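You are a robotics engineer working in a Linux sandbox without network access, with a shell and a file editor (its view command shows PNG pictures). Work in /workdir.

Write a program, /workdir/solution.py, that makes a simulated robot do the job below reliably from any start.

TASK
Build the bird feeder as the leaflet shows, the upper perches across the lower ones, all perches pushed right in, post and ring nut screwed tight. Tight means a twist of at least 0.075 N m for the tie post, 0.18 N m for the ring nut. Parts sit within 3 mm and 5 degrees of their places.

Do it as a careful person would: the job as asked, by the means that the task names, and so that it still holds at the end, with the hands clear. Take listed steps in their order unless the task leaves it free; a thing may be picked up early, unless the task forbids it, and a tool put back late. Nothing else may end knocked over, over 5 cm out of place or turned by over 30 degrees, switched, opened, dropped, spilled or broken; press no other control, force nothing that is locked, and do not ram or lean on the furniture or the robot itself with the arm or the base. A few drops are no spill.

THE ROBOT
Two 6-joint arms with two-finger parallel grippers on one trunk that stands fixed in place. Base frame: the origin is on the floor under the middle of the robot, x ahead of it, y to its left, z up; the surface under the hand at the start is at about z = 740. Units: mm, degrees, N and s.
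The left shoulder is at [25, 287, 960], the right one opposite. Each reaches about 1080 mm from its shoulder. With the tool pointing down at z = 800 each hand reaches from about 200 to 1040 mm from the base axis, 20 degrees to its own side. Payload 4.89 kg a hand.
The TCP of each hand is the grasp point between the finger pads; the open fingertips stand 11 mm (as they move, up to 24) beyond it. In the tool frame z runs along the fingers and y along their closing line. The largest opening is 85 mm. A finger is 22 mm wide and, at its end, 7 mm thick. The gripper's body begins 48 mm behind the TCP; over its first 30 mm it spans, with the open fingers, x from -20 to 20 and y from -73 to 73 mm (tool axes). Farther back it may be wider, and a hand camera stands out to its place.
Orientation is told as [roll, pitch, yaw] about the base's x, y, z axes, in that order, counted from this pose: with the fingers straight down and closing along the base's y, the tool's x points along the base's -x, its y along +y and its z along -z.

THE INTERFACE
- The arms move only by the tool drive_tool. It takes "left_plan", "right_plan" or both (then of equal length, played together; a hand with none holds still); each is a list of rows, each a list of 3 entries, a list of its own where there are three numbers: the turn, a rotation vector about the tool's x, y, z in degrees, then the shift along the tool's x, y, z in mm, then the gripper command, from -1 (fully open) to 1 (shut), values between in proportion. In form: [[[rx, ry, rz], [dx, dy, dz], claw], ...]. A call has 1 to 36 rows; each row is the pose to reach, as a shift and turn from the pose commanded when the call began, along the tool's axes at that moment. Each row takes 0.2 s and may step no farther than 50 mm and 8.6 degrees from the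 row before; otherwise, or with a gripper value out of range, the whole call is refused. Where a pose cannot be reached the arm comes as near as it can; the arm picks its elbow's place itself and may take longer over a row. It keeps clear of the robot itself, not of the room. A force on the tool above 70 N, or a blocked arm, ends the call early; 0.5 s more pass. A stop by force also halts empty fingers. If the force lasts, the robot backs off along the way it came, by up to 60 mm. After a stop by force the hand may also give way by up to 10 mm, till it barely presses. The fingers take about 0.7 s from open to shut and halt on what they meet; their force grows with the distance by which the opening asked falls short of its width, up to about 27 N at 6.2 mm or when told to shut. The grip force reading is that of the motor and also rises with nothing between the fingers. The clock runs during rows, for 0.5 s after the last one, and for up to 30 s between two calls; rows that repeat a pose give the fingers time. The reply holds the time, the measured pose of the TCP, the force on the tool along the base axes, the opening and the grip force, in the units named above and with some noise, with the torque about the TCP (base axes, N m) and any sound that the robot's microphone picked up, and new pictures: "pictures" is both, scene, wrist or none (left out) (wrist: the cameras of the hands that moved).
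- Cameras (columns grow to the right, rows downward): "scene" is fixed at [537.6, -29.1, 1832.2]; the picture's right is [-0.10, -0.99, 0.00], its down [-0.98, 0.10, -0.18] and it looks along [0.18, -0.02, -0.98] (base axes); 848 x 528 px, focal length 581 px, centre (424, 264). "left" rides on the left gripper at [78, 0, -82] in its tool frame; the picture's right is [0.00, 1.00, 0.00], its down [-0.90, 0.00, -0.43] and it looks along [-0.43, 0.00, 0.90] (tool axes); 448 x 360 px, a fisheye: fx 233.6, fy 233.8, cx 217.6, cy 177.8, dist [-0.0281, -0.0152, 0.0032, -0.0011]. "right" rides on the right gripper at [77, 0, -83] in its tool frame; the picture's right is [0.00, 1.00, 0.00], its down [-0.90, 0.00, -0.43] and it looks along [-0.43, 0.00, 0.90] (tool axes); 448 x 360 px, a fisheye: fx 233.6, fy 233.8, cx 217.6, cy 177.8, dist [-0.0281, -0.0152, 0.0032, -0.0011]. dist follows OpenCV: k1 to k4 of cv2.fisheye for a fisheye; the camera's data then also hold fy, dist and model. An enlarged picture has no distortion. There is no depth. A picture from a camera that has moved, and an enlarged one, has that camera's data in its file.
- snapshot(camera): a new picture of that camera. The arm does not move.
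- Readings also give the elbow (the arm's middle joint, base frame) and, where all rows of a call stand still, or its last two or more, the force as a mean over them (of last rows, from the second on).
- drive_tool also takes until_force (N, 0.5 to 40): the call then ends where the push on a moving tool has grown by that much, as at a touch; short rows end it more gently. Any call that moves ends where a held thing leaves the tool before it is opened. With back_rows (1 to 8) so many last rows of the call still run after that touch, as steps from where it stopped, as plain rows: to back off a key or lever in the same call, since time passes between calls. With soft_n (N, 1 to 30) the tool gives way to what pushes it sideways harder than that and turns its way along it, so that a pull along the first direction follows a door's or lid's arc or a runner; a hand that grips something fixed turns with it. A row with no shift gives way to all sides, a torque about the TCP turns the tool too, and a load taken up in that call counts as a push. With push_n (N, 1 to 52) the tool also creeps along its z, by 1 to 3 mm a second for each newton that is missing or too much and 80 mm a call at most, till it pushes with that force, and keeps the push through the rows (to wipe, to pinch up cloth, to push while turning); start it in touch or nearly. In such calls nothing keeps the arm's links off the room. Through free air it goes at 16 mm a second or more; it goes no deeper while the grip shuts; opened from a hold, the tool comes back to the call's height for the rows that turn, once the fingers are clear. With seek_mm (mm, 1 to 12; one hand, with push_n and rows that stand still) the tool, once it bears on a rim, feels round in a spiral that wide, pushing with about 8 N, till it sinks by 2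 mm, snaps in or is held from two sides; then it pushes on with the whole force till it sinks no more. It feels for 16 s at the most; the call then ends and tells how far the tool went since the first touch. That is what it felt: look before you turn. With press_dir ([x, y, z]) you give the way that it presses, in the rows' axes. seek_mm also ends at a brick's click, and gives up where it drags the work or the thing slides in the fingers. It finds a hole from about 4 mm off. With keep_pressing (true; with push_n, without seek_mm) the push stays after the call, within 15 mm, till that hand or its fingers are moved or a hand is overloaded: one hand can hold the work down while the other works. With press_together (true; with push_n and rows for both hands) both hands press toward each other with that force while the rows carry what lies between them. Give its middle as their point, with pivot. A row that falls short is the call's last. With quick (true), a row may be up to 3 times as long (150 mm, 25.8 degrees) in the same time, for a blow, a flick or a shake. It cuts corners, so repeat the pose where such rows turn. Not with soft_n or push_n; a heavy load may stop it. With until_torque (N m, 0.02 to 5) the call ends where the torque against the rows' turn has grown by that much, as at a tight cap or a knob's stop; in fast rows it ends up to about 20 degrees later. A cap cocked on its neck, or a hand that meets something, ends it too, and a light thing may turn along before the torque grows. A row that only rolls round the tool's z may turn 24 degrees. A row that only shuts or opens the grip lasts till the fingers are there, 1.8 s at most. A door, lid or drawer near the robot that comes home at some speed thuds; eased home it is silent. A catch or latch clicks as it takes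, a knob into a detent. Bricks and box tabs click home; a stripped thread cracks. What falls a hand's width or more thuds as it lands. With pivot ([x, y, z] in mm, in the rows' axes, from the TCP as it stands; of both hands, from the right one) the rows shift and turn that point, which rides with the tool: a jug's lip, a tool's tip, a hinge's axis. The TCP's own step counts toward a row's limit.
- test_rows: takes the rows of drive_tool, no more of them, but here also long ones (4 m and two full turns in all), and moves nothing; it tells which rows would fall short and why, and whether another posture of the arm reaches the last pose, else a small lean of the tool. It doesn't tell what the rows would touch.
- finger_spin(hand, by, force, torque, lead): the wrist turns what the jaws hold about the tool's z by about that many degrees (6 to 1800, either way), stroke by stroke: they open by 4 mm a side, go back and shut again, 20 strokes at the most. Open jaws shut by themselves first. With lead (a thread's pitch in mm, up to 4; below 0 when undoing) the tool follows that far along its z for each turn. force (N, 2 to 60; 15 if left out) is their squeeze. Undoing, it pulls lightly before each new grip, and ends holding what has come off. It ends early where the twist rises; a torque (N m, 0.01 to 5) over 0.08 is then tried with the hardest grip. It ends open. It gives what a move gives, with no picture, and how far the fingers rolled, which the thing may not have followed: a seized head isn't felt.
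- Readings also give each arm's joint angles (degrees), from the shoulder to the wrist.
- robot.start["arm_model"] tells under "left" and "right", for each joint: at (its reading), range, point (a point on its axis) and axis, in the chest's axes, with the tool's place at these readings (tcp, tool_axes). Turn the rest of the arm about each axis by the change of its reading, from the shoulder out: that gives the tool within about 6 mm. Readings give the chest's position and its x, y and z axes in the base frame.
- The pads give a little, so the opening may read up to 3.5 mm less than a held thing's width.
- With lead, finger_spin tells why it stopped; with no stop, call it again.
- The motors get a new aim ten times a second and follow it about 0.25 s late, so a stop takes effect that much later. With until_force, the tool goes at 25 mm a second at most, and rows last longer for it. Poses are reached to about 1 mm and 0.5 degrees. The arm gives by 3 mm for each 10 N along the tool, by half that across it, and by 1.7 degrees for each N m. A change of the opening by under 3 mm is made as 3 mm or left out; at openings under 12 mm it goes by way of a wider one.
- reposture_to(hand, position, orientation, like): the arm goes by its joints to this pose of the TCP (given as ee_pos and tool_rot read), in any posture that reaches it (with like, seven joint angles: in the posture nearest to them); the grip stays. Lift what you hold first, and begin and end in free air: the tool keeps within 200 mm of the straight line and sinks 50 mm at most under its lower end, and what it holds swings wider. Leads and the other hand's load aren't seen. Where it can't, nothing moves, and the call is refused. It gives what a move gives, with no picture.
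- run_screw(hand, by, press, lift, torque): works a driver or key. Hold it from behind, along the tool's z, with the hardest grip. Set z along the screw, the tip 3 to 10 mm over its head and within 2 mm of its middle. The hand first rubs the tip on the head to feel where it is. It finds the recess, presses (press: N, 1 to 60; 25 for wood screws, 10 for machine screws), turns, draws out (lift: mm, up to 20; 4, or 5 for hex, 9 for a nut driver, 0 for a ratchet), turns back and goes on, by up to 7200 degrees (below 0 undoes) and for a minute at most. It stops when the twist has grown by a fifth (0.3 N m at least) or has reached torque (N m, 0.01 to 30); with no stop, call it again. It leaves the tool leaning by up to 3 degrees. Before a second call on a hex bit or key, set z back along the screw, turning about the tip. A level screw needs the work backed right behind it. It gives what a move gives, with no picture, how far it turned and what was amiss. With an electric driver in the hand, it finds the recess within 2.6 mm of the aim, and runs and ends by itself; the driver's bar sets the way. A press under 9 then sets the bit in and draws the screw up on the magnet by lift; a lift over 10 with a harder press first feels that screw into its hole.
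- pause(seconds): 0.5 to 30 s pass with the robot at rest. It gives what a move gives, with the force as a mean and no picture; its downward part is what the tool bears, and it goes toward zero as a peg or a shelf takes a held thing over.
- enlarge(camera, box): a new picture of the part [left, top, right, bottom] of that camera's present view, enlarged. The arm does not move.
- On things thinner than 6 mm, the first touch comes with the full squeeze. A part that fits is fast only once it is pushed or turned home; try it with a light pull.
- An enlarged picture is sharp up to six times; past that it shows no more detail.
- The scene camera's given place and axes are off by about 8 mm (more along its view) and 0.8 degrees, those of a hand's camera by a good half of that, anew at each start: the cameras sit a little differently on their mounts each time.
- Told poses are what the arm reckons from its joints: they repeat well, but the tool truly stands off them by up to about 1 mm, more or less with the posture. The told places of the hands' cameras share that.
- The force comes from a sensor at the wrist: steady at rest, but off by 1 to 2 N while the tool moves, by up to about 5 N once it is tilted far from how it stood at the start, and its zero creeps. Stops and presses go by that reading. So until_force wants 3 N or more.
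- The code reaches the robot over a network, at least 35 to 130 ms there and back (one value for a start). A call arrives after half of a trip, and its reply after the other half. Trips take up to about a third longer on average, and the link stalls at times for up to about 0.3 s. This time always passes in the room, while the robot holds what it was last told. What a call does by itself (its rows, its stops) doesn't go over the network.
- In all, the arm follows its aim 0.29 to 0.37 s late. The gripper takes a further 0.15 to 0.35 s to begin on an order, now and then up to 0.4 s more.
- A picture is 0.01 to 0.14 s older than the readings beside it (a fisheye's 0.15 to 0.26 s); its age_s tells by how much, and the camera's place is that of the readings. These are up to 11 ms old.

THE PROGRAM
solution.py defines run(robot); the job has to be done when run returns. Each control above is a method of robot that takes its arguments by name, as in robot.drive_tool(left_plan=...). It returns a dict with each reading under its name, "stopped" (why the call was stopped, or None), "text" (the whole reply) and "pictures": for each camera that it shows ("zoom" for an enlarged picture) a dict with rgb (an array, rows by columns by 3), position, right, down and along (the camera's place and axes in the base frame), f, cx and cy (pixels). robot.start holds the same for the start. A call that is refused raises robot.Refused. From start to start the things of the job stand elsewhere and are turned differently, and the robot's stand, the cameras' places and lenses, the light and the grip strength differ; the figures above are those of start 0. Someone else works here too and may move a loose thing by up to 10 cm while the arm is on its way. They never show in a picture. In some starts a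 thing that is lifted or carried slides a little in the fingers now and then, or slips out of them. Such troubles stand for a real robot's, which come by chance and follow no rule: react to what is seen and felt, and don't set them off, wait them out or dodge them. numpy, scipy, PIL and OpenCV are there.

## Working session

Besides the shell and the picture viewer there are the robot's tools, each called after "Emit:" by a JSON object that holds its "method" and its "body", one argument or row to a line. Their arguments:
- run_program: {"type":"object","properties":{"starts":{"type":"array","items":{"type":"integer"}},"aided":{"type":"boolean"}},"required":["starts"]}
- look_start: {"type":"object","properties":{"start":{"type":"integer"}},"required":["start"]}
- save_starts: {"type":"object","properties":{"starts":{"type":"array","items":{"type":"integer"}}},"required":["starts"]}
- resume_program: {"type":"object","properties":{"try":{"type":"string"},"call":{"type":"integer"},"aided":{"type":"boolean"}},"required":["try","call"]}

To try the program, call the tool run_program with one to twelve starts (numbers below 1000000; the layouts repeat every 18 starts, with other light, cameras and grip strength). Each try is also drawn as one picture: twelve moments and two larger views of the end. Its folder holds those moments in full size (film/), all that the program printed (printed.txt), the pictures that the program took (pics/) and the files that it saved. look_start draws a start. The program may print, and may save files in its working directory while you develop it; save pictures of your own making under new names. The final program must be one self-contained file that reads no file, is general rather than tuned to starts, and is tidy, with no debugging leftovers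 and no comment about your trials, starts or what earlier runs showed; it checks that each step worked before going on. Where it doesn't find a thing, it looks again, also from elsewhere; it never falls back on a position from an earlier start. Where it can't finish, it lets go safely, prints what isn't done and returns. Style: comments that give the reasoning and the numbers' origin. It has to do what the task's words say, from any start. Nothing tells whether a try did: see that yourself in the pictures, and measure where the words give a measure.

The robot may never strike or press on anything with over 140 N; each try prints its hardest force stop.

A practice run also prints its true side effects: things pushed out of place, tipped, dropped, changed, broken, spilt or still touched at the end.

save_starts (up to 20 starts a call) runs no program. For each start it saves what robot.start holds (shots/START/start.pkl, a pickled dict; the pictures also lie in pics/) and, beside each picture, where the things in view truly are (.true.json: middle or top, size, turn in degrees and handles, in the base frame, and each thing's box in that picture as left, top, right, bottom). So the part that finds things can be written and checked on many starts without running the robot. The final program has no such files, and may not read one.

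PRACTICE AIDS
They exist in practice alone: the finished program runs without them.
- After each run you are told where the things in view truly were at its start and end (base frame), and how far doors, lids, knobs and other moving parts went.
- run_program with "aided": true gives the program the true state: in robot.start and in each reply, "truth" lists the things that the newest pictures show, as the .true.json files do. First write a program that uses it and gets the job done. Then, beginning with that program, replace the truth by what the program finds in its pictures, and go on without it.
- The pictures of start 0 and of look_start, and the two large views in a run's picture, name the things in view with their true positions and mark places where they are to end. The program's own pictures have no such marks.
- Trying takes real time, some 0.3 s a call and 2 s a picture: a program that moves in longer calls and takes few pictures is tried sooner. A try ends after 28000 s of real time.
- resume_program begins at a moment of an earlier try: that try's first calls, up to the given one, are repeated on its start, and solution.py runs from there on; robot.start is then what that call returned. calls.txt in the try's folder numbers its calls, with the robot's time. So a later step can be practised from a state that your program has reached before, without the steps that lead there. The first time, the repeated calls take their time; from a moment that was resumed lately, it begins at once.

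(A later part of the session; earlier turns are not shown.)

Emit:
{"method": "run_program", "body": {
  "starts": [206,207,208,209,210,211]
}}

```text
start 206: the program ran to its end; ended at 1586 s after 598 calls; force stops 0; side effects: none; picture: runs/044_start206/film.png
truly, at the start (base frame, mm): seed dish middle [763.0, -71.0, 754.0], turned -89.0 degrees; port collar middle [886.0, 324.0, 776.0], turned -106.0 degrees; feeding port middle [644.0, 179.0, 763.0], turned -133.0 degrees; perch middle [682.0, -268.0, 762.0], turned -94.0 degrees; feeding port middle [750.0, 338.0, 763.0], turned -77.0 degrees; perch middle [724.0, -271.0, 762.0], turned -94.0 degrees; seed tube middle [716.0, 98.0, 769.0], turned 74.0 degrees; port collar middle [867.0, 239.0, 781.0], turned -164.0 degrees; feeding port middle [797.0, 103.0, 763.0], turned -180.0 degrees; perch middle [766.0, -273.0, 762.0], turned -94.0 degrees; feeding port middle [799.0, 177.0, 763.0], turned -14.0 degrees; perch middle [808.0, -276.0, 762.0], turned -94.0 degrees; seed tube middle [673.0, 245.0, 769.0], turned 5.0 degrees; feeder roof middle [960.0, -379.0, 763.0], turned -69.0 degrees; rain washer middle [673.0, -455.0, 753.0], turned -40.0 degrees; tie post middle [771.0, -434.0, 866.0], turned -94.0 degrees
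truly, at the end (base frame, mm): seed dish middle [668.0, -66.0, 754.0], turned 91.0 degrees; port collar middle [668.0, -67.0, 878.0], turned 91.0 degrees; feeding port middle [702.0, -66.0, 800.0], turned 1.0 degrees; perch middle [620.0, -68.0, 775.0], turned -178.0 degrees; feeding port middle [635.0, -67.0, 800.0], turned -179.0 degrees; perch middle [669.0, -116.0, 863.0], turned -88.0 degrees; seed tube middle [668.0, -67.0, 922.0], turned 91.0 degrees; port collar middle [669.0, -66.0, 790.0], turned 1.0 degrees; feeding port middle [667.0, -33.0, 888.0], turned 91.0 degrees; perch middle [666.0, -18.0, 863.0], turned 92.0 degrees; feeding port middle [668.0, -100.0, 888.0], turned -89.0 degrees; perch middle [718.0, -65.0, 775.0], turned 2.0 degrees; seed tube middle [668.0, -67.0, 834.0], turned -89.0 degrees; feeder roof middle [668.0, -67.0, 953.0], turned -88.0 degrees; rain washer middle [668.0, -67.0, 975.0], turned -66.0 degrees; tie post middle [668.0, -66.0, 873.0], turned -107.0 degrees

start 207: the program ran to its end; ended at 1923 s after 750 calls; force stops 0; side effects: none; picture: runs/044_start207/film.png
truly, at the start (base frame, mm): seed dish middle [854.0, 10.0, 754.0], turned -118.0 degrees; port collar middle [962.0, 358.0, 781.0], turned -90.0 degrees; feeding port middle [757.0, 395.0, 763.0], turned 144.0 degrees; perch middle [779.0, -212.0, 762.0], turned -92.0 degrees; feeding port middle [759.0, 194.0, 763.0], turned -17.0 degrees; perch middle [821.0, -214.0, 762.0], turned -92.0 degrees; seed tube middle [745.0, 318.0, 769.0], turned -99.0 degrees; port collar middle [1011.0, 142.0, 776.0], turned 51.0 degrees; feeding port middle [919.0, 274.0, 763.0], turned 47.0 degrees; perch middle [863.0, -215.0, 762.0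], turned -92.0 degrees; feeding port middle [798.0, 110.0, 755.0], turned 14.0 degrees; perch middle [905.0, -216.0, 762.0], turned -92.0 degrees; seed tube middle [866.0, 348.0, 769.0], turned -110.0 degrees; feeder roof middle [1006.0, -330.0, 767.0], turned 81.0 degrees; rain washer middle [765.0, -296.0, 753.0], turned -154.0 degrees; tie post middle [875.0, -375.0, 866.0], turned -92.0 degrees
truly, at the end (base frame, mm): seed dish middle [766.0, -24.0, 754.0], turned 180.0 degrees; port collar middle [766.0, -24.0, 878.0], turned 90.0 degrees; feeding port middle [799.0, -24.0, 800.0], turned -1.0 degrees; perch middle [766.0, -73.0, 863.0], turned -91.0 degrees; feeding port middle [767.0, 9.0, 888.0], turned 90.0 degrees; perch middle [766.0, 25.0, 863.0], turned 91.0 degrees; seed tube middle [766.0, -24.0, 922.0], turned -90.0 degrees; port collar middle [766.0, -24.0, 790.0], turned -1.0 degrees; feeding port middle [733.0, -24.0, 800.0], turned 179.0 degrees; perch middle [717.0, -23.0, 775.0], turned 178.0 degrees; feeding port middle [766.0, -57.0, 888.0], turned -90.0 degrees; perch middle [816.0, -25.0, 775.0], turned -2.0 degrees; seed tube middle [766.0, -24.0, 834.0], turned 179.0 degrees; feeder roof middle [766.0, -25.0, 953.0], turned 90.0 degrees; rain washer middle [766.0, -24.0, 975.0], turned -62.0 degrees; tie post middle [766.0, -24.0, 873.0], turned -103.0 degrees
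ring nut: a finger met something on its way in
ring nut: the ring nut is not tight yet

start 208: the program ran to its end; ended at 1531 s after 579 calls; force stops 0; side effects: none; picture: runs/044_start208/film.png
truly, at the start (base frame, mm): seed dish middle [818.0, -130.0, 754.0], turned -53.0 degrees; port collar middle [895.0, 174.0, 781.0], turned 74.0 degrees; feeding port middle [694.0, 82.0, 763.0], turned -6.0 degrees; perch middle [726.0, -340.0, 762.0], turned -87.0 degrees; feeding port middle [736.0, 154.0, 763.0], turned 146.0 degrees; perch middle [768.0, -338.0, 762.0], turned -87.0 degrees; seed tube middle [808.0, 295.0, 769.0], turned 32.0 degrees; port collar middle [958.0, 21.0, 776.0], turned 177.0 degrees; feeding port middle [796.0, 186.0, 763.0], turned 46.0 degrees; perch middle [810.0, -336.0, 762.0], turned -87.0 degrees; feeding port middle [720.0, 7.0, 752.0], turned 74.0 degrees; perch middle [852.0, -334.0, 762.0], turned -87.0 degrees; seed tube middle [805.0, 32.0, 768.0], turned -46.0 degrees; feeder roof middle [929.0, -452.0, 767.0], turned -87.0 degrees; rain washer middle [759.0, -430.0, 753.0], turned -140.0 degrees; tie post middle [833.0, -495.0, 866.0], turned -87.0 degrees
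truly, at the end (base frame, mm): seed dish middle [711.0, -146.0, 754.0], turned -180.0 degrees; port collar middle [712.0, -146.0, 790.0], turned 0.0 degrees; feeding port middle [712.0, -112.0, 888.0], turned 90.0 degrees; perch middle [761.0, -145.0, 775.0], turned 1.0 degrees; feeding port middle [745.0, -146.0, 800.0], turned 0.0 degrees; perch middle [712.0, -96.0, 863.0], turned 90.0 degrees; seed tube middle [712.0, -145.0, 834.0], turned -90.0 degrees; port collar middle [712.0, -145.0, 878.0], turned 90.0 degrees; feeding port middle [679.0, -146.0, 800.0], turned -180.0 degrees; perch middle [713.0, -194.0, 863.0], turned -89.0 degrees; feeding port middle [712.0, -179.0, 888.0], turned -90.0 degrees; perch middle [663.0, -147.0, 775.0], turned -179.0 degrees; seed tube middle [712.0, -146.0, 922.0], turned 0.0 degrees; feeder roof middle [712.0, -146.0, 953.0], turned -90.0 degrees; rain washer middle [711.0, -146.0, 975.0], turned -108.0 degrees; tie post middle [711.0, -146.0, 873.0], turned -66.0 degrees

start 209: the program ran to its end; ended at 1530 s after 580 calls; force stops 0; side effects: none; picture: runs/044_start209/film.png
truly, at the start (base frame, mm): seed dish middle [870.0, 24.0, 754.0], turned -112.0 degrees; port collar middle [983.0, 361.0, 776.0], turned -111.0 degrees; feeding port middle [690.0, 348.0, 763.0], turned -166.0 degrees; perch middle [718.0, -219.0, 762.0], turned -92.0 degrees; feeding port middle [815.0, 394.0, 763.0], turned 58.0 degrees; perch middle [760.0, -221.0, 762.0], turned -92.0 degrees; seed tube middle [859.0, 216.0, 769.0], turned -118.0 degrees; port collar middle [951.0, 251.0, 776.0], turned 83.0 degrees; feeding port middle [749.0, 309.0, 763.0], turned 173.0 degrees; perch middle [802.0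, -223.0, 762.0], turned -92.0 degrees; feeding port middle [701.0, 87.0, 754.0], turned 149.0 degrees; perch middle [844.0, -225.0, 762.0], turned -92.0 degrees; seed tube middle [766.0, 215.0, 769.0], turned 129.0 degrees; feeder roof middle [1034.0, -327.0, 759.0], turned -65.0 degrees; rain washer middle [827.0, -323.0, 753.0], turned 20.0 degrees; tie post middle [811.0, -383.0, 866.0], turned -92.0 degrees
truly, at the end (base frame, mm): seed dish middle [781.0, -40.0, 754.0], turned -179.0 degrees; port collar middle [781.0, -39.0, 878.0], turned 91.0 degrees; feeding port middle [814.0, -39.0, 800.0], turned 1.0 degrees; perch middle [830.0, -38.0, 775.0], turned 2.0 degrees; feeding port middle [781.0, -72.0, 888.0], turned -89.0 degrees; perch middle [780.0, 10.0, 863.0], turned 92.0 degrees; seed tube middle [781.0, -39.0, 922.0], turned -89.0 degrees; port collar middle [781.0, -39.0, 790.0], turned 1.0 degrees; feeding port middle [748.0, -40.0, 800.0], turned -179.0 degrees; perch middle [781.0, -88.0, 863.0], turned -90.0 degrees; feeding port middle [781.0, -6.0, 888.0], turned 91.0 degrees; perch middle [732.0, -40.0, 775.0], turned -178.0 degrees; seed tube middle [781.0, -39.0, 834.0], turned 1.0 degrees; feeder roof middle [782.0, -40.0, 953.0], turned -90.0 degrees; rain washer middle [781.0, -39.0, 975.0], turned 37.0 degrees; tie post middle [781.0, -40.0, 873.0], turned -77.0 degrees

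start 210: the program ran to its end; ended at 1563 s after 598 calls; force stops 0; side effects: none; picture: runs/044_start210/film.png
truly, at the start (base frame, mm): seed dish middle [762.0, 73.0, 754.0], turned -84.0 degrees; port collar middle [855.0, 471.0, 781.0], turned -173.0 degrees; feeding port middle [831.0, 406.0, 763.0], turned 105.0 degrees; perch middle [670.0, -118.0, 762.0], turned -90.0 degrees; feeding port middle [651.0, 410.0, 763.0], turned 120.0 degrees; perch middle [712.0, -118.0, 762.0], turned -90.0 degrees; seed tube middle [777.0, 342.0, 769.0], turned -179.0 degrees; port collar middle [860.0, 319.0, 781.0], turned -101.0 degrees; feeding port middle [756.0, 452.0, 763.0], turned -98.0 degrees; perch middle [754.0, -118.0, 762.0], turned -90.0 degrees; feeding port middle [706.0, 390.0, 763.0], turned 1.0 degrees; perch middle [796.0, -118.0, 762.0], turned -90.0 degrees; seed tube middle [732.0, 249.0, 769.0], turned 11.0 degrees; feeder roof middle [919.0, -206.0, 767.0], turned -146.0 degrees; rain washer middle [810.0, -190.0, 753.0], turned 65.0 degrees; tie post middle [770.0, -278.0, 866.0], turned -90.0 degrees
truly, at the end (base frame, mm): seed dish middle [661.0, 65.0, 754.0], turned 90.0 degrees; port collar middle [661.0, 66.0, 790.0], turned 0.0 degrees; feeding port middle [660.0, 99.0, 888.0], turned 90.0 degrees; perch middle [660.0, 115.0, 863.0], turned 90.0 degrees; feeding port middle [694.0, 65.0, 800.0], turned 0.0 degrees; perch middle [710.0, 66.0, 775.0], turned 1.0 degrees; seed tube middle [660.0, 66.0, 922.0], turned -180.0 degrees; port collar middle [660.0, 66.0, 878.0], turned -90.0 degrees; feeding port middle [628.0, 66.0, 800.0], turned 180.0 degrees; perch middle [661.0, 17.0, 863.0], turned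 -89.0 degrees; feeding port middle [660.0, 33.0, 888.0], turned -90.0 degrees; perch middle [612.0, 65.0, 775.0], turned -179.0 degrees; seed tube middle [661.0, 66.0, 834.0], turned -90.0 degrees; feeder roof middle [660.0, 65.0, 953.0], turned -180.0 degrees; rain washer middle [661.0, 65.0, 975.0], turned 98.0 degrees; tie post middle [661.0, 65.0, 873.0], turned -179.0 degrees

start 211: the program ran to its end; ended at 1589 s after 587 calls; force stops 0; side effects: none; picture: runs/044_start211/film.png
truly, at the start (base frame, mm): seed dish middle [819.0, 5.0, 754.0], turned -86.0 degrees; port collar middle [884.0, 382.0, 781.0], turned 40.0 degrees; feeding port middle [658.0, 373.0, 763.0], turned -177.0 degrees; perch middle [680.0, -221.0, 762.0], turned -94.0 degrees; feeding port middle [818.0, 344.0, 763.0], turned -158.0 degrees; perch middle [722.0, -224.0, 762.0], turned -94.0 degrees; seed tube middle [748.0, 396.0, 769.0], turned -98.0 degrees; port collar middle [914.0, 192.0, 776.0], turned 59.0 degrees; feeding port middle [647.0, 221.0, 763.0], turned -10.0 degrees; perch middle [764.0, -227.0, 762.0], turned -94.0 degrees; feeding port middle [673.0, 86.0, 754.0], turned -67.0 degrees; perch middle [806.0, -229.0, 762.0], turned -94.0 degrees; seed tube middle [728.0, 313.0, 769.0], turned 11.0 degrees; feeder roof middle [895.0, -349.0, 767.0], turned 3.0 degrees; rain washer middle [706.0, -292.0, 753.0], turned -147.0 degrees; tie post middle [770.0, -387.0, 866.0], turned -94.0 degrees
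truly, at the end (base frame, mm): seed dish middle [709.0, -37.0, 754.0], turned 179.0 degrees; port collar middle [708.0, -37.0, 878.0], turned -90.0 degrees; feeding port middle [742.0, -37.0, 800.0], turned -1.0 degrees; perch middle [709.0, 12.0, 863.0], turned 89.0 degrees; feeding port middle [676.0, -37.0, 800.0], turned 179.0 degrees; perch middle [758.0, -38.0, 775.0], turned -2.0 degrees; seed tube middle [709.0, -37.0, 922.0], turned -90.0 degrees; port collar middle [709.0, -37.0, 790.0], turned -1.0 degrees; feeding port middle [708.0, -3.0, 888.0], turned 90.0 degrees; perch middle [660.0, -36.0, 775.0], turned 178.0 degrees; feeding port middle [708.0, -70.0, 888.0], turned -90.0 degrees; perch middle [708.0, -86.0, 863.0], turned -91.0 degrees; seed tube middle [709.0, -37.0, 834.0], turned -90.0 degrees; feeder roof middle [709.0, -37.0, 953.0], turned 0.0 degrees; rain washer middle [709.0, -37.0, 975.0], turned 173.0 degrees; tie post middle [709.0, -37.0, 873.0], turned -34.0 degrees
```

```bash
cd /workdir && cat lg && for s in 206 207 208 209 210 211; do echo == $s; cat runs/044_start$s/printed.txt | head; grep -c . runs/044_start$s/log.txt; grep "finger_spin" runs/044_start$s/log.txt | cut -c1-420; done
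```

```text
#!/bin/bash
# lg RUN FROMSTEP [TOSTEP] : compact log
d=$(ls -d /workdir/runs/$1* | head -1)
awk -v a=$2 -v b=${3:-99} '/^=== /{on=($2>=a && $2<=b)} on' $d/log.txt | sed -E 's/; the commanded pose is now the measured one//g; s/stopped in row [0-9]+ \((left|right) hand\)/STOP/; s/ +/ /g; s/\[ /[/g; s/ [0-9.]+s$//' | cut -c1-${W:-200}
== 206
837
  #136 282s r finger_spin {'hand': 'right', 'by': 1800, 'force': 20, 'torque': 0.11199999999999999, 'lead': 1} p[669.  -66.2 947.7] r[   0.   -1. -135.] F[-0.2  0.1 -0.1] g20.1 fingers rolled: 1050.0 strokes: 7
  #137 327s r finger_spin {'hand': 'right', 'by': 1800, 'force': 20, 'torque': 0.11199999999999999, 'lead': 1} p[669.8 -66.  946.6] r[-0. -0. -4.] F[-0.1  0.2  0.7] g19.8 fingers rolled: 385.0 strokes: 5 stopped: the twist at the wrist rose to the torque asked for
  #574 1444s r finger_spin {'hand': 'right', 'by': 1800, 'force': 20, 'torque': 0.238, 'lead': 1} p[ 668.   -67.1 1009.9] r[  -0.   -0. -134.] F[ 1.1 -0.1  1.5] g37.2 fingers rolled: 1050.0 strokes: 7
  #575 1506s r finger_spin {'hand': 'right', 'by': 1800, 'force': 20, 'torque': 0.238, 'lead': 1} p[ 668.1  -66.3 1008.4] r[   0.    0. -135.] F[ 1.5 -0.6  0.7] g37.2 fingers rolled: 900.0 strokes: 6
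  #576 1542s r finger_spin {'hand': 'right', 'by': 1800, 'force': 20, 'torque': 0.238, 'lead': 1} p[ 668.3  -66.5 1008.1] r[  0.   0. -35.] F[ 0.6 -0.5  0.5] g36.9 fingers rolled: 259.0 strokes: 4 stopped: the twist at the wrist rose to the torque asked for
== 207
ring nut: a finger met something on its way in
ring nut: the ring nut is not tight yet
1036
  #133 287s r finger_spin {'hand': 'right', 'by': 1800, 'force': 20, 'torque': 0.11199999999999999, 'lead': 1} p[762.9 -27.2 948.6] r[   0.   -1. -135.] F[ 0.3 -1.  -0.1] g19.6 fingers rolled: 1050.0 strokes: 7
  #134 333s r finger_spin {'hand': 'right', 'by': 1800, 'force': 20, 'torque': 0.11199999999999999, 'lead': 1} p[763.1 -27.2 947.1] r[-0.  0.  5.] F[ 0.3 -0.7  0.4] g19.6 fingers rolled: 385.0 strokes: 5 stopped: the twist at the wrist rose to the torque asked for
  #662 1646s r finger_spin {'hand': 'right', 'by': 1800, 'force': 20, 'torque': 0.238, 'lead': 1} p[ 765.3  -24.4 1011.5] r[  -0.    0. -135.] F[ 0.2 -0.6  0.4] g35.6 fingers rolled: 1050.0 strokes: 7
  #663 1709s r finger_spin {'hand': 'right', 'by': 1800, 'force': 20, 'torque': 0.238, 'lead': 1} p[ 764.6  -24.  1010.2] r[   1.   -0. -134.] F[-0.4 -0.4  0.1] g35.6 fingers rolled: 900.0 strokes: 6
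  #664 1768s r finger_spin {'hand': 'right', 'by': 1800, 'force': 20, 'torque': 0.238, 'lead': 1} p[ 764.6  -24.4 1009.4] r[-0. -1. 22.] F[-0.3 -0.4  0. ] g35.2 fingers rolled: 361.0 strokes: 7 stopped: the twist at the wrist rose to the torque asked for
  #727 1869s r finger_spin {'hand': 'right', 'by': 1800, 'force': 20, 'torque': 0.238, 'lead': 1} p[ 767.   -23.9 1007.3] r[-0.  0. 14.] F[-0.2 -0.8  0.6] g35.6 fingers rolled: 0.0 strokes: 2 stopped: the twist at the wrist rose to the torque asked for
== 208
820
  #134 280s r finger_spin {'hand': 'right', 'by': 1800, 'force': 20, 'torque': 0.11199999999999999, 'lead': 1} p[ 712.9 -147.7  948.1] r[  -0.   -1. -135.] F[ 0.9  0.2 -0.2] g19.5 fingers rolled: 1050.0 strokes: 7
  #135 326s r finger_spin {'hand': 'right', 'by': 1800, 'force': 20, 'torque': 0.11199999999999999, 'lead': 1} p[ 713.6 -147.4  946.7] r[-0.  0. 10.] F[ 0.2  0.3 -0.7] g19.5 fingers rolled: 381.0 strokes: 5 stopped: the twist at the wrist rose to the torque asked for
  #556 1390s r finger_spin {'hand': 'right', 'by': 1800, 'force': 20, 'torque': 0.238, 'lead': 1} p[ 712.  -146.5 1010.2] r[   0.   -1. -135.] F[ 0.9  1.1 -0.6] g35.2 fingers rolled: 1050.0 strokes: 7
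  #557 1452s r finger_spin {'hand': 'right', 'by': 1800, 'force': 20, 'torque': 0.238, 'lead': 1} p[ 711.9 -146.6 1008.6] r[  -0.    0. -134.] F[ 1.2  0.6 -0.1] g35.2 fingers rolled: 900.0 strokes: 6
  #558 1489s r finger_spin {'hand': 'right', 'by': 1800, 'force': 20, 'torque': 0.238, 'lead': 1} p[ 711.6 -146.8 1008.4] r[1. 1. 9.] F[ 1.1  0.6 -0.1] g34.7 fingers rolled: 217.0 strokes: 4 stopped: the twist at the wrist rose to the torque asked for
== 209
840
  #133 270s r finger_spin {'hand': 'right', 'by': 1800, 'force': 20, 'torque': 0.11199999999999999, 'lead': 1} p[779.8 -41.3 948.4] r[   0.    0. -136.] F[-0.4  0.9  0.3] g19.9 fingers rolled: 1050.0 strokes: 7
  #134 315s r finger_spin {'hand': 'right', 'by': 1800, 'force': 20, 'torque': 0.11199999999999999, 'lead': 1} p[779.5 -40.8 947.9] r[-0. -1. -2.] F[0.1 0.4 0.2] g19.6 fingers rolled: 387.0 strokes: 5 stopped: the twist at the wrist rose to the torque asked for
  #555 1364s r finger_spin {'hand': 'right', 'by': 1800, 'force': 20, 'torque': 0.238, 'lead': 1} p[ 781.5  -39.7 1010.1] r[   0.   -0. -135.] F[-2.   0.9  0.5] g35.5 fingers rolled: 1050.0 strokes: 7
  #556 1426s r finger_spin {'hand': 'right', 'by': 1800, 'force': 20, 'torque': 0.238, 'lead': 1} p[ 782.2  -39.8 1007.8] r[  -1.    0. -135.] F[-1.2  1.7  0.7] g35.5 fingers rolled: 900.0 strokes: 6
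  #557 1480s r finger_spin {'hand': 'right', 'by': 1800, 'force': 20, 'torque': 0.238, 'lead': 1} p[ 781.8  -39.5 1007.5] r[ 0.  0. 41.] F[-1.7  1.3  0.2] g35.5 fingers rolled: 361.0 strokes: 6 stopped: the twist at the wrist rose to the torque asked for
== 210
845
  #133 279s r finger_spin {'hand': 'right', 'by': 1800, 'force': 20, 'torque': 0.11199999999999999, 'lead': 1} p[661.3  64.6 947. ] r[   0.    0. -120.] F[-0.2 -0.1 -0.3] g20.1 fingers rolled: 1050.0 strokes: 7
  #134 324s r finger_spin {'hand': 'right', 'by': 1800, 'force': 20, 'torque': 0.11199999999999999, 'lead': 1} p[661.3  64.5 945.5] r[-0. -0. 16.] F[-0.1 -0.4  0.1] g20.7 fingers rolled: 386.0 strokes: 5 stopped: the twist at the wrist rose to the torque asked for
  #575 1422s r finger_spin {'hand': 'right', 'by': 1800, 'force': 20, 'torque': 0.238, 'lead': 1} p[ 661.5   65.9 1009.3] r[   0.   -1. -119.] F[ 0.  -0.2 -0.6] g36.4 fingers rolled: 1050.0 strokes: 7
  #576 1485s r finger_spin {'hand': 'right', 'by': 1800, 'force': 20, 'torque': 0.238, 'lead': 1} p[ 661.3   65.6 1007.1] r[  -0.   -0. -119.] F[ 0.2  0.1 -0.2] g35.2 fingers rolled: 900.0 strokes: 6
  #577 1521s r finger_spin {'hand': 'right', 'by': 1800, 'force': 20, 'torque': 0.238, 'lead': 1} p[ 661.1   65.7 1006.8] r[ 0.  0. 41.] F[-0.3 -0.1 -0.6] g35.2 fingers rolled: 259.0 strokes: 4 stopped: the twist at the wrist rose to the torque asked for
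== 211
831
  #135 293s r finger_spin {'hand': 'right', 'by': 1800, 'force': 20, 'torque': 0.11199999999999999, 'lead': 1} p[709.7 -40.5 947.8] r[   0.   -0. -134.] F[ 0.  -0.4 -0.2] g19.7 fingers rolled: 1050.0 strokes: 7
  #136 339s r finger_spin {'hand': 'right', 'by': 1800, 'force': 20, 'torque': 0.11199999999999999, 'lead': 1} p[709.7 -40.2 946.4] r[-0. -0. 12.] F[ 0.3 -0.5 -0.2] g19.7 fingers rolled: 379.0 strokes: 5 stopped: the twist at the wrist rose to the torque asked for
  #561 1430s r finger_spin {'hand': 'right', 'by': 1800, 'force': 20, 'torque': 0.238, 'lead': 1} p[ 709.8  -37.  1008.8] r[   0.   -1. -134.] F[ 0.4 -0.2 -0.6] g36.0 fingers rolled: 1050.0 strokes: 7
  #562 1494s r finger_spin {'hand': 'right', 'by': 1800, 'force': 20, 'torque': 0.238, 'lead': 1} p[ 709.9  -37.2 1007.9] r[  -0.   -0. -134.] F[-0.6  0.   0.1] g35.3 fingers rolled: 900.0 strokes: 6
  #563 1535s r finger_spin {'hand': 'right', 'by': 1800, 'force': 20, 'torque': 0.238, 'lead': 1} p[ 709.8  -37.5 1007.6] r[ -0.   1. -31.] F[ 0.1  0.5 -0.4] g35.5 fingers rolled: 252.0 strokes: 4 stopped: the twist at the wrist rose to the torque asked for
```

View /workdir/runs/044_start207/film.png

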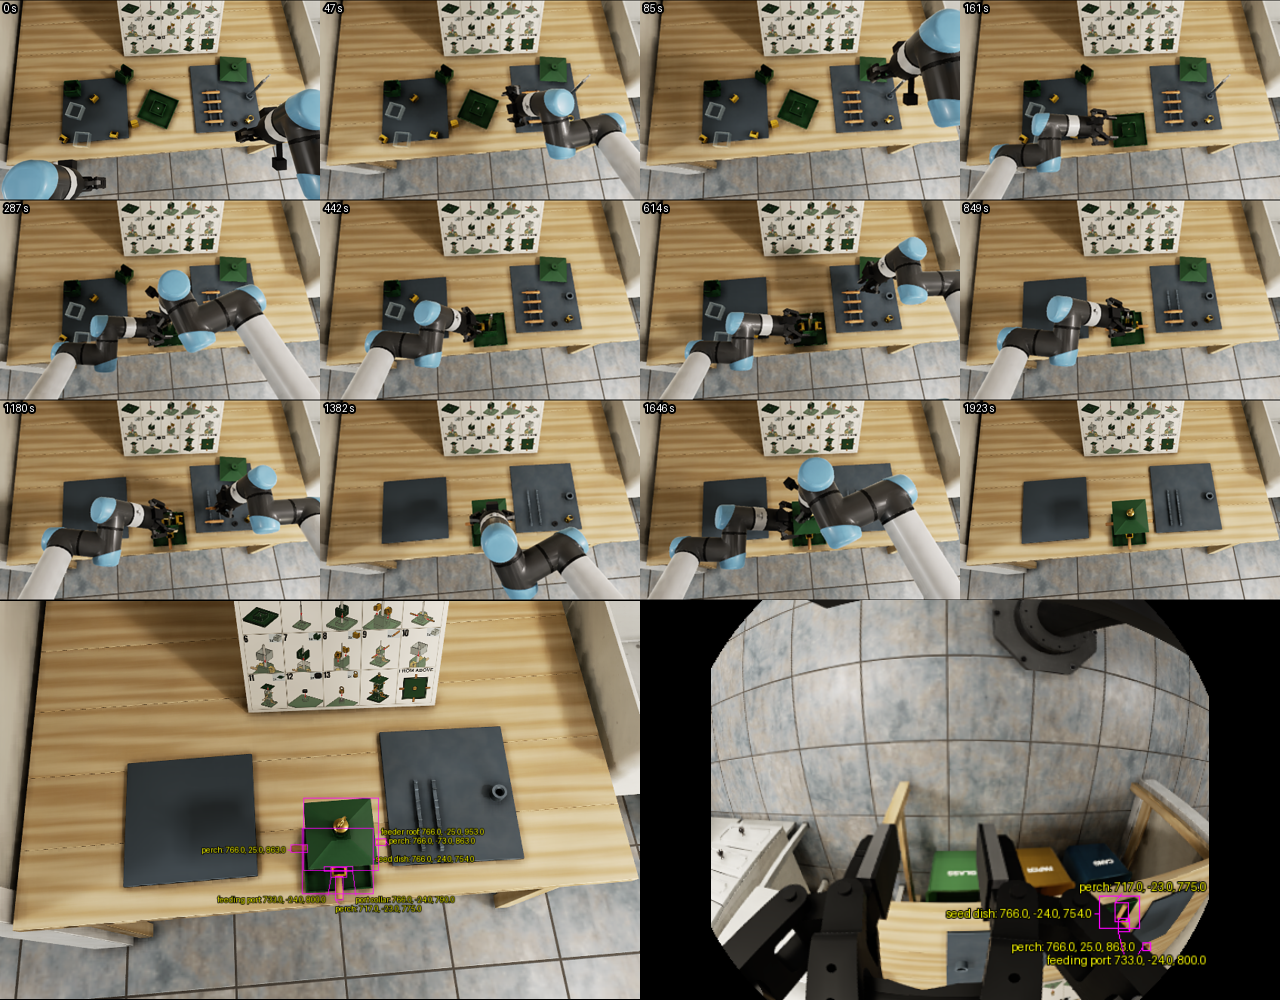

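```bash
cd /workdir && W=190 ./lg 044_start207 17 17 | grep -v "plan " | head -150 | cut -c1-175
```

```text
=== 17 ring nut call 576 sim 1427s real
 #577 1436s r 21 p[348. -397.7 982.2] r[-0. 0. 0.] F[1. -0.1 1. ] g32.0
 #578 1441s l 21 p[766.7 58.9 917.1] r[1. -60. -91.] F[-1. -1.2 1.5] g66.8
 #579 fit dish 0.45 n558 at [766.2 -24.2 753.5] moved [-1.4 -0.2 -2.4 -0.1 0.2 0.1]
 #580 1442s l 2 p[766.6 59.3 916.5] r[1. -60. -91.] F[-0.9 -1.5 1.6] g66.8
 #581 1446s l 16 {'until_force': 5} p[765.1 2. 882.7] r[-0. -60. -90.] F[-0.5 -0.8 1.8] g66.8
 #582 1448s l 1 p[765. 2.2 882.8] r[-0. -60. -90.] F[-0.7 -0.6 1.7] g56.0
 #583 1454s r 18 p[787.3 -371.7 838.4] r[0. 13. -55.] F[-0.4 -0.5 0.7] g32.0
 #584 1456s r 1 p[787.2 -371.8 838.5] r[0. 13. -55.] F[-0.2 -0.5 0.6] g35.2
 #585 fit ring nut 0.09 n220 at [780.5 -358.7 754.1] moved [-0.3 -0.5 -0. -0.4 -1.1 8. ]
 #585 fit ring nut 0.18 n219 at [784.9 -365.6 756.2] moved [4.7 -6.6 1.4 -4.4 -3.2 -1.4]
 recognised ring nut 0.34 at [783.3 -358. 755.9] up [0.9 0.2 -0.3]
 #585 fit ring nut 0.47 n241 at [783.3 -358. 755.8] moved [-0. -0. 0. -0. -0. 0.2]
 #585 fit ring nut 0.47 n241 at [783.3 -358. 755.8] moved [0. -0. -0.1 0. -0. -0. ]
 #585 fit ring nut 0.46 n243 at [783.3 -357.9 756.7] moved [-0.8 0.3 1. 2.7 -1.9 2.8]
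 #585 fit ring nut 0.27 n250 at [783.4 -358.1 758.5] moved [0.4 -0.7 0. 0.1 0. 0.9]
 #585 fit ring nut 0.34 n241 at [783.4 -358.5 753.9] moved [4.1 2.4 -2. 2.2 -1.6 8.1]
 #585 fit ring nut 0.26 n248 at [784.3 -359.6 749.5] moved [0.3 -0.5 0. 0. 0. 1.2]
 #586 1460s r 8 p[807. -393.4 830.2] r[0. 33. -55.] F[0.1 -0.3 0.7] g35.2
 #587 fit ring nut 0.45 n219 at [782.7 -357.3 756.6] moved [0.6 0.3 -1.2 0. -0.5 -6.2]
 #587 fit ring nut 0.44 n222 at [782.8 -357.4 757.1] moved [-0.6 0.6 1.3 0.1 0.5 -0. ]
 recognised ring nut 0.47 at [781.9 -357.1 752.7] up [1. 0.1 -0.3]
 #587 fit ring nut 0.48 n213 at [781.9 -357.1 752.8] moved [0.1 0. -0. 0.1 0. -3.2]
 #587 fit ring nut 0.48 n214 at [781.9 -357.1 752.7] moved [0. -0. 0.1 0. -0. 0.1]
 #587 fit ring nut 0.41 n223 at [783.4 -357.9 758.4] moved [0. -0.8 0.6 -1.1 1.2 -25.7]
 #587 fit ring nut 0.36 n225 at [783.1 -357.6 758.1] moved [0.5 -0. -0. 0.1 0.1 -1.1]
 #587 fit ring nut 0.49 n212 at [781.9 -357. 752.3] moved [2.5 -0.5 -0.5 -1.3 1.9 -5.8]
 #587 fit ring nut 0.36 n215 at [781.8 -356.7 749.2] moved [0.3 0.1 0. 0. 0. -1.1]
 #588 1463s r 2 p[810.6 -384.1 828.5] r[-5. 30. -56.] F[-0.3 0. 0.6] g35.2
 #589 1467s r 15 {'until_force': 5} p[787.9 -362. 776.4] r[-6. 30. -56.] F[0. -1. 1.9] g35.2 STOP: the force on the tool changed by as much as was asked
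 #590 1469s r 6 p[810.3 -384.9 828.4] r[-5. 30. -56.] F[-0.6 -0.2 -0.2] g35.2
!!! ring nut: a finger met something on its way in
 #591 1470s r pause {'seconds': 0.5} p[810.2 -384.8 828.3] r[-5. 30. -56.] F[-0.4 0. 0.2] g35.2
 #592 1471s r pause {'seconds': 0.5} p[810.3 -384.7 828.3] r[-5. 30. -56.] F[-0.4 0.1 -0.1] g35.2
 #593 1472s l 1 p[765.1 2.2 882.9] r[-0. -60. -90.] F[-1. -0.9 1.8] g67.2
 #594 1474s l 9 p[765.9 58.7 915.1] r[-0. -60. -90.] F[-0.5 -1.5 1.4] g67.2
 #595 1479s r 19 p[349.6 -399.1 981. ] r[0. 0. -0.] F[0.5 -0.6 0.2] g35.2
 #596 1485s l 27 p[803.5 241.2 1149.4] r[-0. -8. 0.] F[0. 0.4 -0.4] g67.2
 #597 1487s l 1 p[803.4 241.2 1149.6] r[-0. -8. 0.] F[0.2 0.7 -0.4] g85.2
 #613 1493s l 19 p[350.1 401.1 980. ] r[0. -0. -0.] F[0.5 0.8 0.2] g85.2
 #614 1497s r 19 p[803.2 -238.2 1148.1] r[-0. -8. 0.] F[0.2 0. 0. ] g35.2
 #615 1499s r 1 p[803.1 -238.4 1148.2] r[-0. -8. 0.] F[0.3 -0.1 -0.1] g85.2
 #630 fit feeder 0.35 n1072 at [767.1 -23.5 865.6] moved [1.5 0.8 1.1 0.1 -0.2 0.4]
 #630 fit feeder 0.36 n1001 at [766.5 -23.5 865.1] moved [0.7 0.8 0.5 0.2 -0.1 -0.4]
 #630 fit ring nut 0.46 n237 at [784.7 -359.6 752.8] moved [1.5 -0.7 3.5 0.1 -1.3 -10.1]
 #630 fit ring nut 0.46 n237 at [784.7 -359.7 752.4] moved [2.8 -2.6 -0.3 1.1 0.8 -0.1]
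 #631 1510s r 19 p[350.4 -401.2 979.3] r[0. 0. 0.] F[-0.1 -0.2 0.4] g85.2
 #632 1515s l 21 p[768.4 60.4 915. ] r[-0. -60. -90.] F[-1. -1.1 1.9] g85.2
 #633 1517s l 1 p[768.4 60.5 914.9] r[-0. -60. -90.] F[-0.9 -1.2 2.1] g67.2
 #634 fit dish 0.50 n529 at [766.1 -24.3 753.3] moved [-0.8 -0.9 -0.7 -0.1 -0. 0.3]
 #635 1519s l 2 p[767.3 59.7 914.5] r[-0. -60. -90.] F[-0.6 -1.2 1.6] g67.2
 #636 1523s l 16 {'until_force': 5} p[765.7 2.3 883.4] r[-0. -60. -90.] F[-0.7 -0.9 2.1] g67.2
 #637 1525s l 1 p[765.6 2.4 883.6] r[0. -60. -90.] F[-1.2 -0.8 2.6] g56.0
 #638 1530s r 22 p[810.4 -386. 829.3] r[5. -30. 124.] F[-0.9 -0.3 0.7] g85.2
 #639 1532s r 1 p[810.4 -386.2 829.4] r[5. -30. 124.] F[-0.5 -0.4 1. ] g35.2
 #640 fit ring nut 0.42 n223 at [781.8 -356.6 756.4] moved [4. 0.1 -1.4 0.2 -1.7 -6.9]
 #640 fit ring nut 0.49 n223 at [782.7 -357.5 757.2] moved [0.7 -0.5 4.4 2.1 3.1 0.8]
 recognised ring nut 0.50 at [782.7 -357.6 757.2] up [0.9 0.2 -0.3]
 #640 fit ring nut 0.43 n227 at [783. -358. 757.5] moved [-0.9 -0.5 -0.5 -1.6 -0. -23.4]
 #640 fit ring nut 0.40 n226 at [783.4 -358.6 757.9] moved [0. -0. -0.2 -0.1 -0. -1.9]
 #641 1534s r 2 p[807.8 -375.8 832.8] r[8. -33. 123.] F[-0.1 -0.5 0.3] g35.2
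 #642 1538s r 16 {'until_force': 5} p[780.6 -351.4 778.4] r[7. -34. 124.] F[-0.4 -0.4 0.6] g35.2
 #643 1540s r 1 p[780.7 -351.4 778.5] r[7. -34. 124.] F[-0.5 -0.6 0.8] g23.6
 #644 1542s r 9 p[780.2 -351.4 823.2] r[7. -34. 124.] F[-0.8 -0.5 -0.6] g23.6
 #645 1550s r 31 p[912.6 -199.5 939.2] r[52. 19. -46.] F[1.2 -0.5 -1.6] g23.6
 #646 1555s r 22 p[756.6 -39.6 1011.3] r[1. 75. -119.] F[2.2 0.4 -0.1] g23.6
 #647 fit ring nut 0.35 n200 at [766.5 -23.9 1024.3] moved [-0.6 0.6 0.3 -0.4 1.1 -8.8]
 #647 fit ring nut 0.35 n201 at [766.5 -24. 1024.5] moved [0.5 0.7 0.2 -0.1 0.8 0.1]
 #647 fit ring nut 0.35 n200 at [766.5 -23.9 1024.3] moved [-0.6 0.6 0.3 -0.4 1.1 -8.8]
 #647 fit ring nut 0.36 n199 at [766.6 -23.9 1024.3] moved [0.3 0.6 0.5 -0.2 1.1 0.5]
 #648 fit roof 0.23 n106 at [766.9 -23.5 952.5] moved [0.8 0.4 0.2 -0. -0. 0. ]
 #649 fit washer 0.42 n121 at [766.4 -23.6 976.2] moved [0.4 0.3 1.4 -0. -0.1 0. ]
 #650 1557s r 2 p[756.7 -38.7 999.6] r[1. 74. -120.] F[1.1 -0.1 0.1] g23.6
 #651 1560s r 11 {'until_force': 8} p[756.2 -39.3 993. ] r[1. 74. -120.] F[2. 0.1 1. ] g23.6 STOP: the force on the tool changed by as much as was asked
 left 1.3
 #652 1561s r 1 p[756.2 -39.3 993. ] r[1. 74. -120.] F[1.3 -0.3 0.2] g34.4
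 #653 1564s r 9 p[725.6 -93.1 1010.3] r[1. 74. -120.] F[0.8 0.8 0.2] g34.4
 #654 fit dish 0.51 n225 at [767.2 -23.4 754.8] moved [0.3 0.6 0.1 -0. 0. -0.2]
 #655 fit ring nut 0.48 n222 at [766.1 -23.4 1005.8] moved [0.6 -0.2 1.1 0.1 0.6 -9.8]
 #655 fit ring nut 0.44 n221 at [766.6 -22.6 1005.3] moved [-0.1 0.2 0.5 0.1 -0.2 -0. ]
 #655 fit ring nut 0.48 n222 at [766.1 -23.4 1005.8] moved [0.6 -0.2 1.1 0.1 0.6 -9.8]
 #655 fit ring nut 0.47 n221 at [766.4 -22.9 1005.5] moved [-0.3 -0.1 0.8 0.2 -0.2 -0. ]
 #655 fit ring nut 0.48 n222 at [766.1 -23.4 1005.8] moved [0.6 -0.2 1.1 0.1 0.6 -9.8]
 #655 fit ring nut 0.48 n222 at [766.1 -23.5 1005.9] moved [-0.5 -0.7 1.2 0.6 -0.1 -2. ]
 #656 1572s r 36 p[766.2 -22.8 1076.9] r[-0. 0. 15.] F[0.9 0.2 0.3] g34.4
 #657 1573s r 1 p[766.2 -22.9 1077. ] r[-0. 0. 14.] F[1. 0.2 0.1] g34.4
 #658 fit roof 0.56 n485 at [766.3 -24.1 955. ] moved [-0.5 -1.2 1.2 0.1 -0.2 0.2]
 #659 1575s r 2 p[765.7 -23.6 1078.2] r[-0. -0. 14.] F[0.9 0.2 -0.3] g34.4
 #660 1579s r 16 {'until_force': 5} p[765.9 -23.9 1012.9] r[0. -0. 15.] F[0.3 -0.3 1.4] g34.4
 #661 1580s r 1 p[765.9 -24. 1013.1] r[0. -0. 15.] F[0.3 -0.2 1. ] g23.6
 #662 1646s r finger_spin {'hand': 'right', 'by': 1800, 'force': 20, 'torque': 0.238, 'lead': 1} p[765.3 -24.4 1011.5] r[-0. 0. -135.] F[0.2 -0.6 0.4] g35.6 fingers rolled: 10
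 #663 1709s r finger_spin {'hand': 'right', 'by': 1800, 'force': 20, 'torque': 0.238, 'lead': 1} p[764.6 -24. 1010.2] r[1. -0. -134.] F[-0.4 -0.4 0.1] g35.6 fingers rolled: 90
 #664 1768s r finger_spin {'hand': 'right', 'by': 1800, 'force': 20, 'torque': 0.238, 'lead': 1} p[764.6 -24.4 1009.4] r[-0. -1. 22.] F[-0.3 -0.4 0. ] g35.2 fingers rolled: 36
 #665 1769s r 1 p[764.5 -24.4 1009.5] r[-0. -1. 22.] F[-0.3 -0.2 0. ] g35.2
 #666 1771s r 9 p[763.3 -24.2 1074.4] r[-0. -1. 22.] F[0.3 -0.3 -0.2] g35.2
 #667 1773s l 1 p[765.7 2.2 883.2] r[0. -60. -90.] F[-0.9 -0.6 1.6] g67.2
 #668 1775s l 9 p[766.1 59. 915.6] r[0. -60. -90.] F[-0.9 -1. 1.2] g67.2
 #669 1781s l 23 p[349.5 399.7 979.2] r[-0. -0. -0.] F[0.4 1.1 -0.3] g67.2
 #670 1785s r 13 p[697.6 -34.5 1056.5] r[-27. -42. 44.] F[1.7 -0.2 0.6] g35.2
 #671 fit dish 0.42 n472 at [765.4 -24. 755.3] moved [-2.2 0.4 -0.7 -0.3 -0.1 -0.2]
 #672 fit ring nut 0.51 n191 at [765.7 -23.7 1000.2] moved [2.2 -1.1 -0.5 0.2 0.4 47.4]
 #672 fit ring nut 0.38 n213 at [764.4 -24.1 1000.7] moved [1. -1.5 0. -0.2 -0. 0.2]
 #672 fit ring nut 0.51 n191 at [765.7 -23.7 1000.2] moved [2.2 -1.1 -0.5 0.2 0.4 47.4]
 #672 fit ring nut 0.37 n213 at [764.4 -24.1 1000.7] moved [1. -1.5 0. -0.1 -0.1 0.2]
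 #672 fit ring nut 0.51 n191 at [765.7 -23.7 1000.2] moved [2.2 -1.1 -0.5 0.2 0.4 47.4]
 #672 fit ring nut 0.52 n190 at [765.9 -23.7 1000.2] moved [2.5 -1.1 -0.5 -0. 0.1 -0.2]
!!! ring nut: the ring nut is not tight yet
 #673 1786s r pause {'seconds': 0.5} p[697.7 -34.5 1056.7] r[-27. -42. 44.] F[1.4 -0.5 0.5] g35.2
 #674 1788s r pause {'seconds': 0.5} p[697.7 -34.5 1056.7] r[-27. -42. 44.] F[1.4 -0.4 0.9] g35.2
 #675 1792s r 20 p[350. -399.9 978.9] r[-0. -0. 0.] F[0.4 -0.4 0.8] g35.2
 #676 1798s l 23 p[843.5 152.6 1148.5] r[0. -8. 0.] F[-0.1 1.3 -0.3] g67.2
 #677 1799s l 1 p[843.4 152.7 1148.6] r[0. -8. 0.] F[0. 1.6 -0.2] g85.2
 #693 1806s l 23 p[350.6 400.2 978.3] r[0. -0. -0.] F[-0.1 0.8 0. ] g85.2
 #694 1811s r 23 p[842.2 -152.4 1147.7] r[0. -8. -0.] F[-0.5 -0.1 -0.6] g35.2
 #695 1813s r 1 p[842.2 -152.6 1147.8] r[0. -8. -0.] F[-0.7 -0.2 -0.7] g85.2
 #710 fit feeder 0.34 n814 at [766.9 -24.1 880.5] moved [2. -0.5 0.1 0.2 0.2 -0.2]
 #710 fit feeder 0.33 n394 at [766.6 -24.4 880. ] moved [1.5 -0.2 -0.4 0.4 0.3 0. ]
 #711 1821s r 13 p[740.7 -88.7 1053.6] r[27. -42. 31.] F[0.5 -0.2 0.6] g85.2
 #712 fit dish 0.49 n426 at [767. -23.6 753.6] moved [-0.5 0.9 -0.4 -0.1 -0. 0.1]
 #713 fit ring nut 0.56 n206 at [766.4 -23.6 999.5] moved [-0.4 -0.2 0.9 0.3 -0.8 48.2]
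 #713 fit ring nut 0.53 n204 at [766.7 -23.1 999.2] moved [-0.2 0.1 0.6 0. -0.1 0.1]
 #713 fit ring nut 0.56 n206 at [766.4 -23.6 999.5] moved [-0.4 -0.2 0.9 0.3 -0.8 48.2]
 #713 fit ring nut 0.55 n204 at [766.6 -23.2 999.3] moved [-0.3 -0.1 0.7 0. -0.1 0. ]
 #713 fit ring nut 0.56 n206 at [766.4 -23.6 999.5] moved [-0.4 -0.2 0.9 0.3 -0.8 48.2]
 #713 fit ring nut 0.56 n206 at [766.4 -23.6 999.5] moved [-0.6 -0.5 1. 0.8 -0.7 0.1]
 #714 1830s r 17 p[348.5 -398.4 981.3] r[0. 0. -0.] F[0. -0.4 -0.2] g85.2
 #715 1834s l 21 p[768.5 61.2 916.4] r[0. -60. -90.] F[-0.7 -0.6 2. ] g85.2
 #716 1836s l 1 p[768.5 61.3 916.4] r[0. -60. -90.] F[-0.7 -0.7 1.5] g67.2
 #717 fit dish 0.51 n513 at [766.4 -24.5 753.3] moved [-0.7 -1. -0.3 -0. -0. 0. ]
 #718 1838s l 2 p[767.3 58.3 915.5] r[0. -60. -91.] F[-0.9 -0.5 1.5] g67.2
 #719 1841s l 15 {'until_force': 5} p[766. 3. 882.4] r[0. -60. -90.] F[-0.9 -0.7 2.1] g67.2
 #720 1844s l 1 p[766.5 3.1 882.2] r[0. -60. -90.] F[-0.5 -0.9 2. ] g56.0
 #721 1849s r 21 p[765.4 -22.9 1069.7] r[-0. -0. 15.] F[-0.6 -1.1 0.2] g85.2
 #722 1850s r 1 p[765.5 -23. 1069.8] r[-0. -0. 15.] F[0. -1.1 0. ] g35.2
 #723 fit roof 0.58 n486 at [767.1 -24.4 954.5] moved [0.8 -0.3 2.2 0.1 -0.3 0.2]
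 #724 1852s r 2 p[766.4 -24.4 1072.5] r[-0. -0. 15.] F[0.2 -0.6 0.1] g35.2
 #725 1856s r 15 {'until_force': 5} p[767. -24.1 1007.7] r[-0. -0. 15.] F[-0.4 0.1 0.6] g35.2
 #726 1857s r 1 p[767. -24.1 1007.8] r[-0. -0. 15.] F[-0.4 -0.9 1.1] g23.6
 #727 1869s r finger_spin {'hand': 'right', 'by': 1800, 'force': 20, 'torque': 0.238, 'lead': 1} p[767. -23.9 1007.3] r[-0. 0. 14.] F[-0.2 -0.8 0.6] g35.6 fingers rolled: 0.0 
 #728 1870s r 1 p[767. -23.9 1007.3] r[-0. 0. 14.] F[0. -0.7 0.6] g35.6
 #729 1873s r 9 p[766.9 -23.4 1072.1] r[-0. 0. 14.] F[-0.1 -0.6 -0.4] g35.6
 #730 1874s l 1 p[766.4 3.1 882.3] r[0. -60. -90.] F[-0.8 -0.6 2. ] g67.2
 #731 1877s l 9 p[767. 59.4 915.1] r[0. -60. -90.] F[-0.8 -1. 1.2] g67.2
 #732 1882s l 19 p[350.7 401. 979.3] r[0. -0. -0.] F[-0.2 1.1 -0.2] g67.2
 #733 1885s r 13 p[699.9 -4.8 1056. ] r[-27. -41. 19.] F[1. 0.3 -0.6] g35.6
 #734 fit dish 0.44 n413 at [767.2 -23.9 754.8] moved [-0.9 0.8 -0.7 0.1 0. -0.2]
 #735 fit ring nut 0.56 n213 at [767.3 -24. 999.7] moved [1.3 -0.1 -0.4 -0.3 -0.4 46.9]
 #735 fit ring nut 0.51 n215 at [766.6 -23.9 1000. ] moved [0.5 0. -0.2 0. -0.2 0.1]
 #735 fit ring nut 0.56 n213 at [767.3 -24. 999.7] moved [1.3 -0.1 -0.4 -0.3 -0.4 46.9]
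 #735 fit ring nut 0.52 n215 at [766.7 -23.9 999.9] moved [0.6 0. -0.2 0. -0.2 0.1]
```

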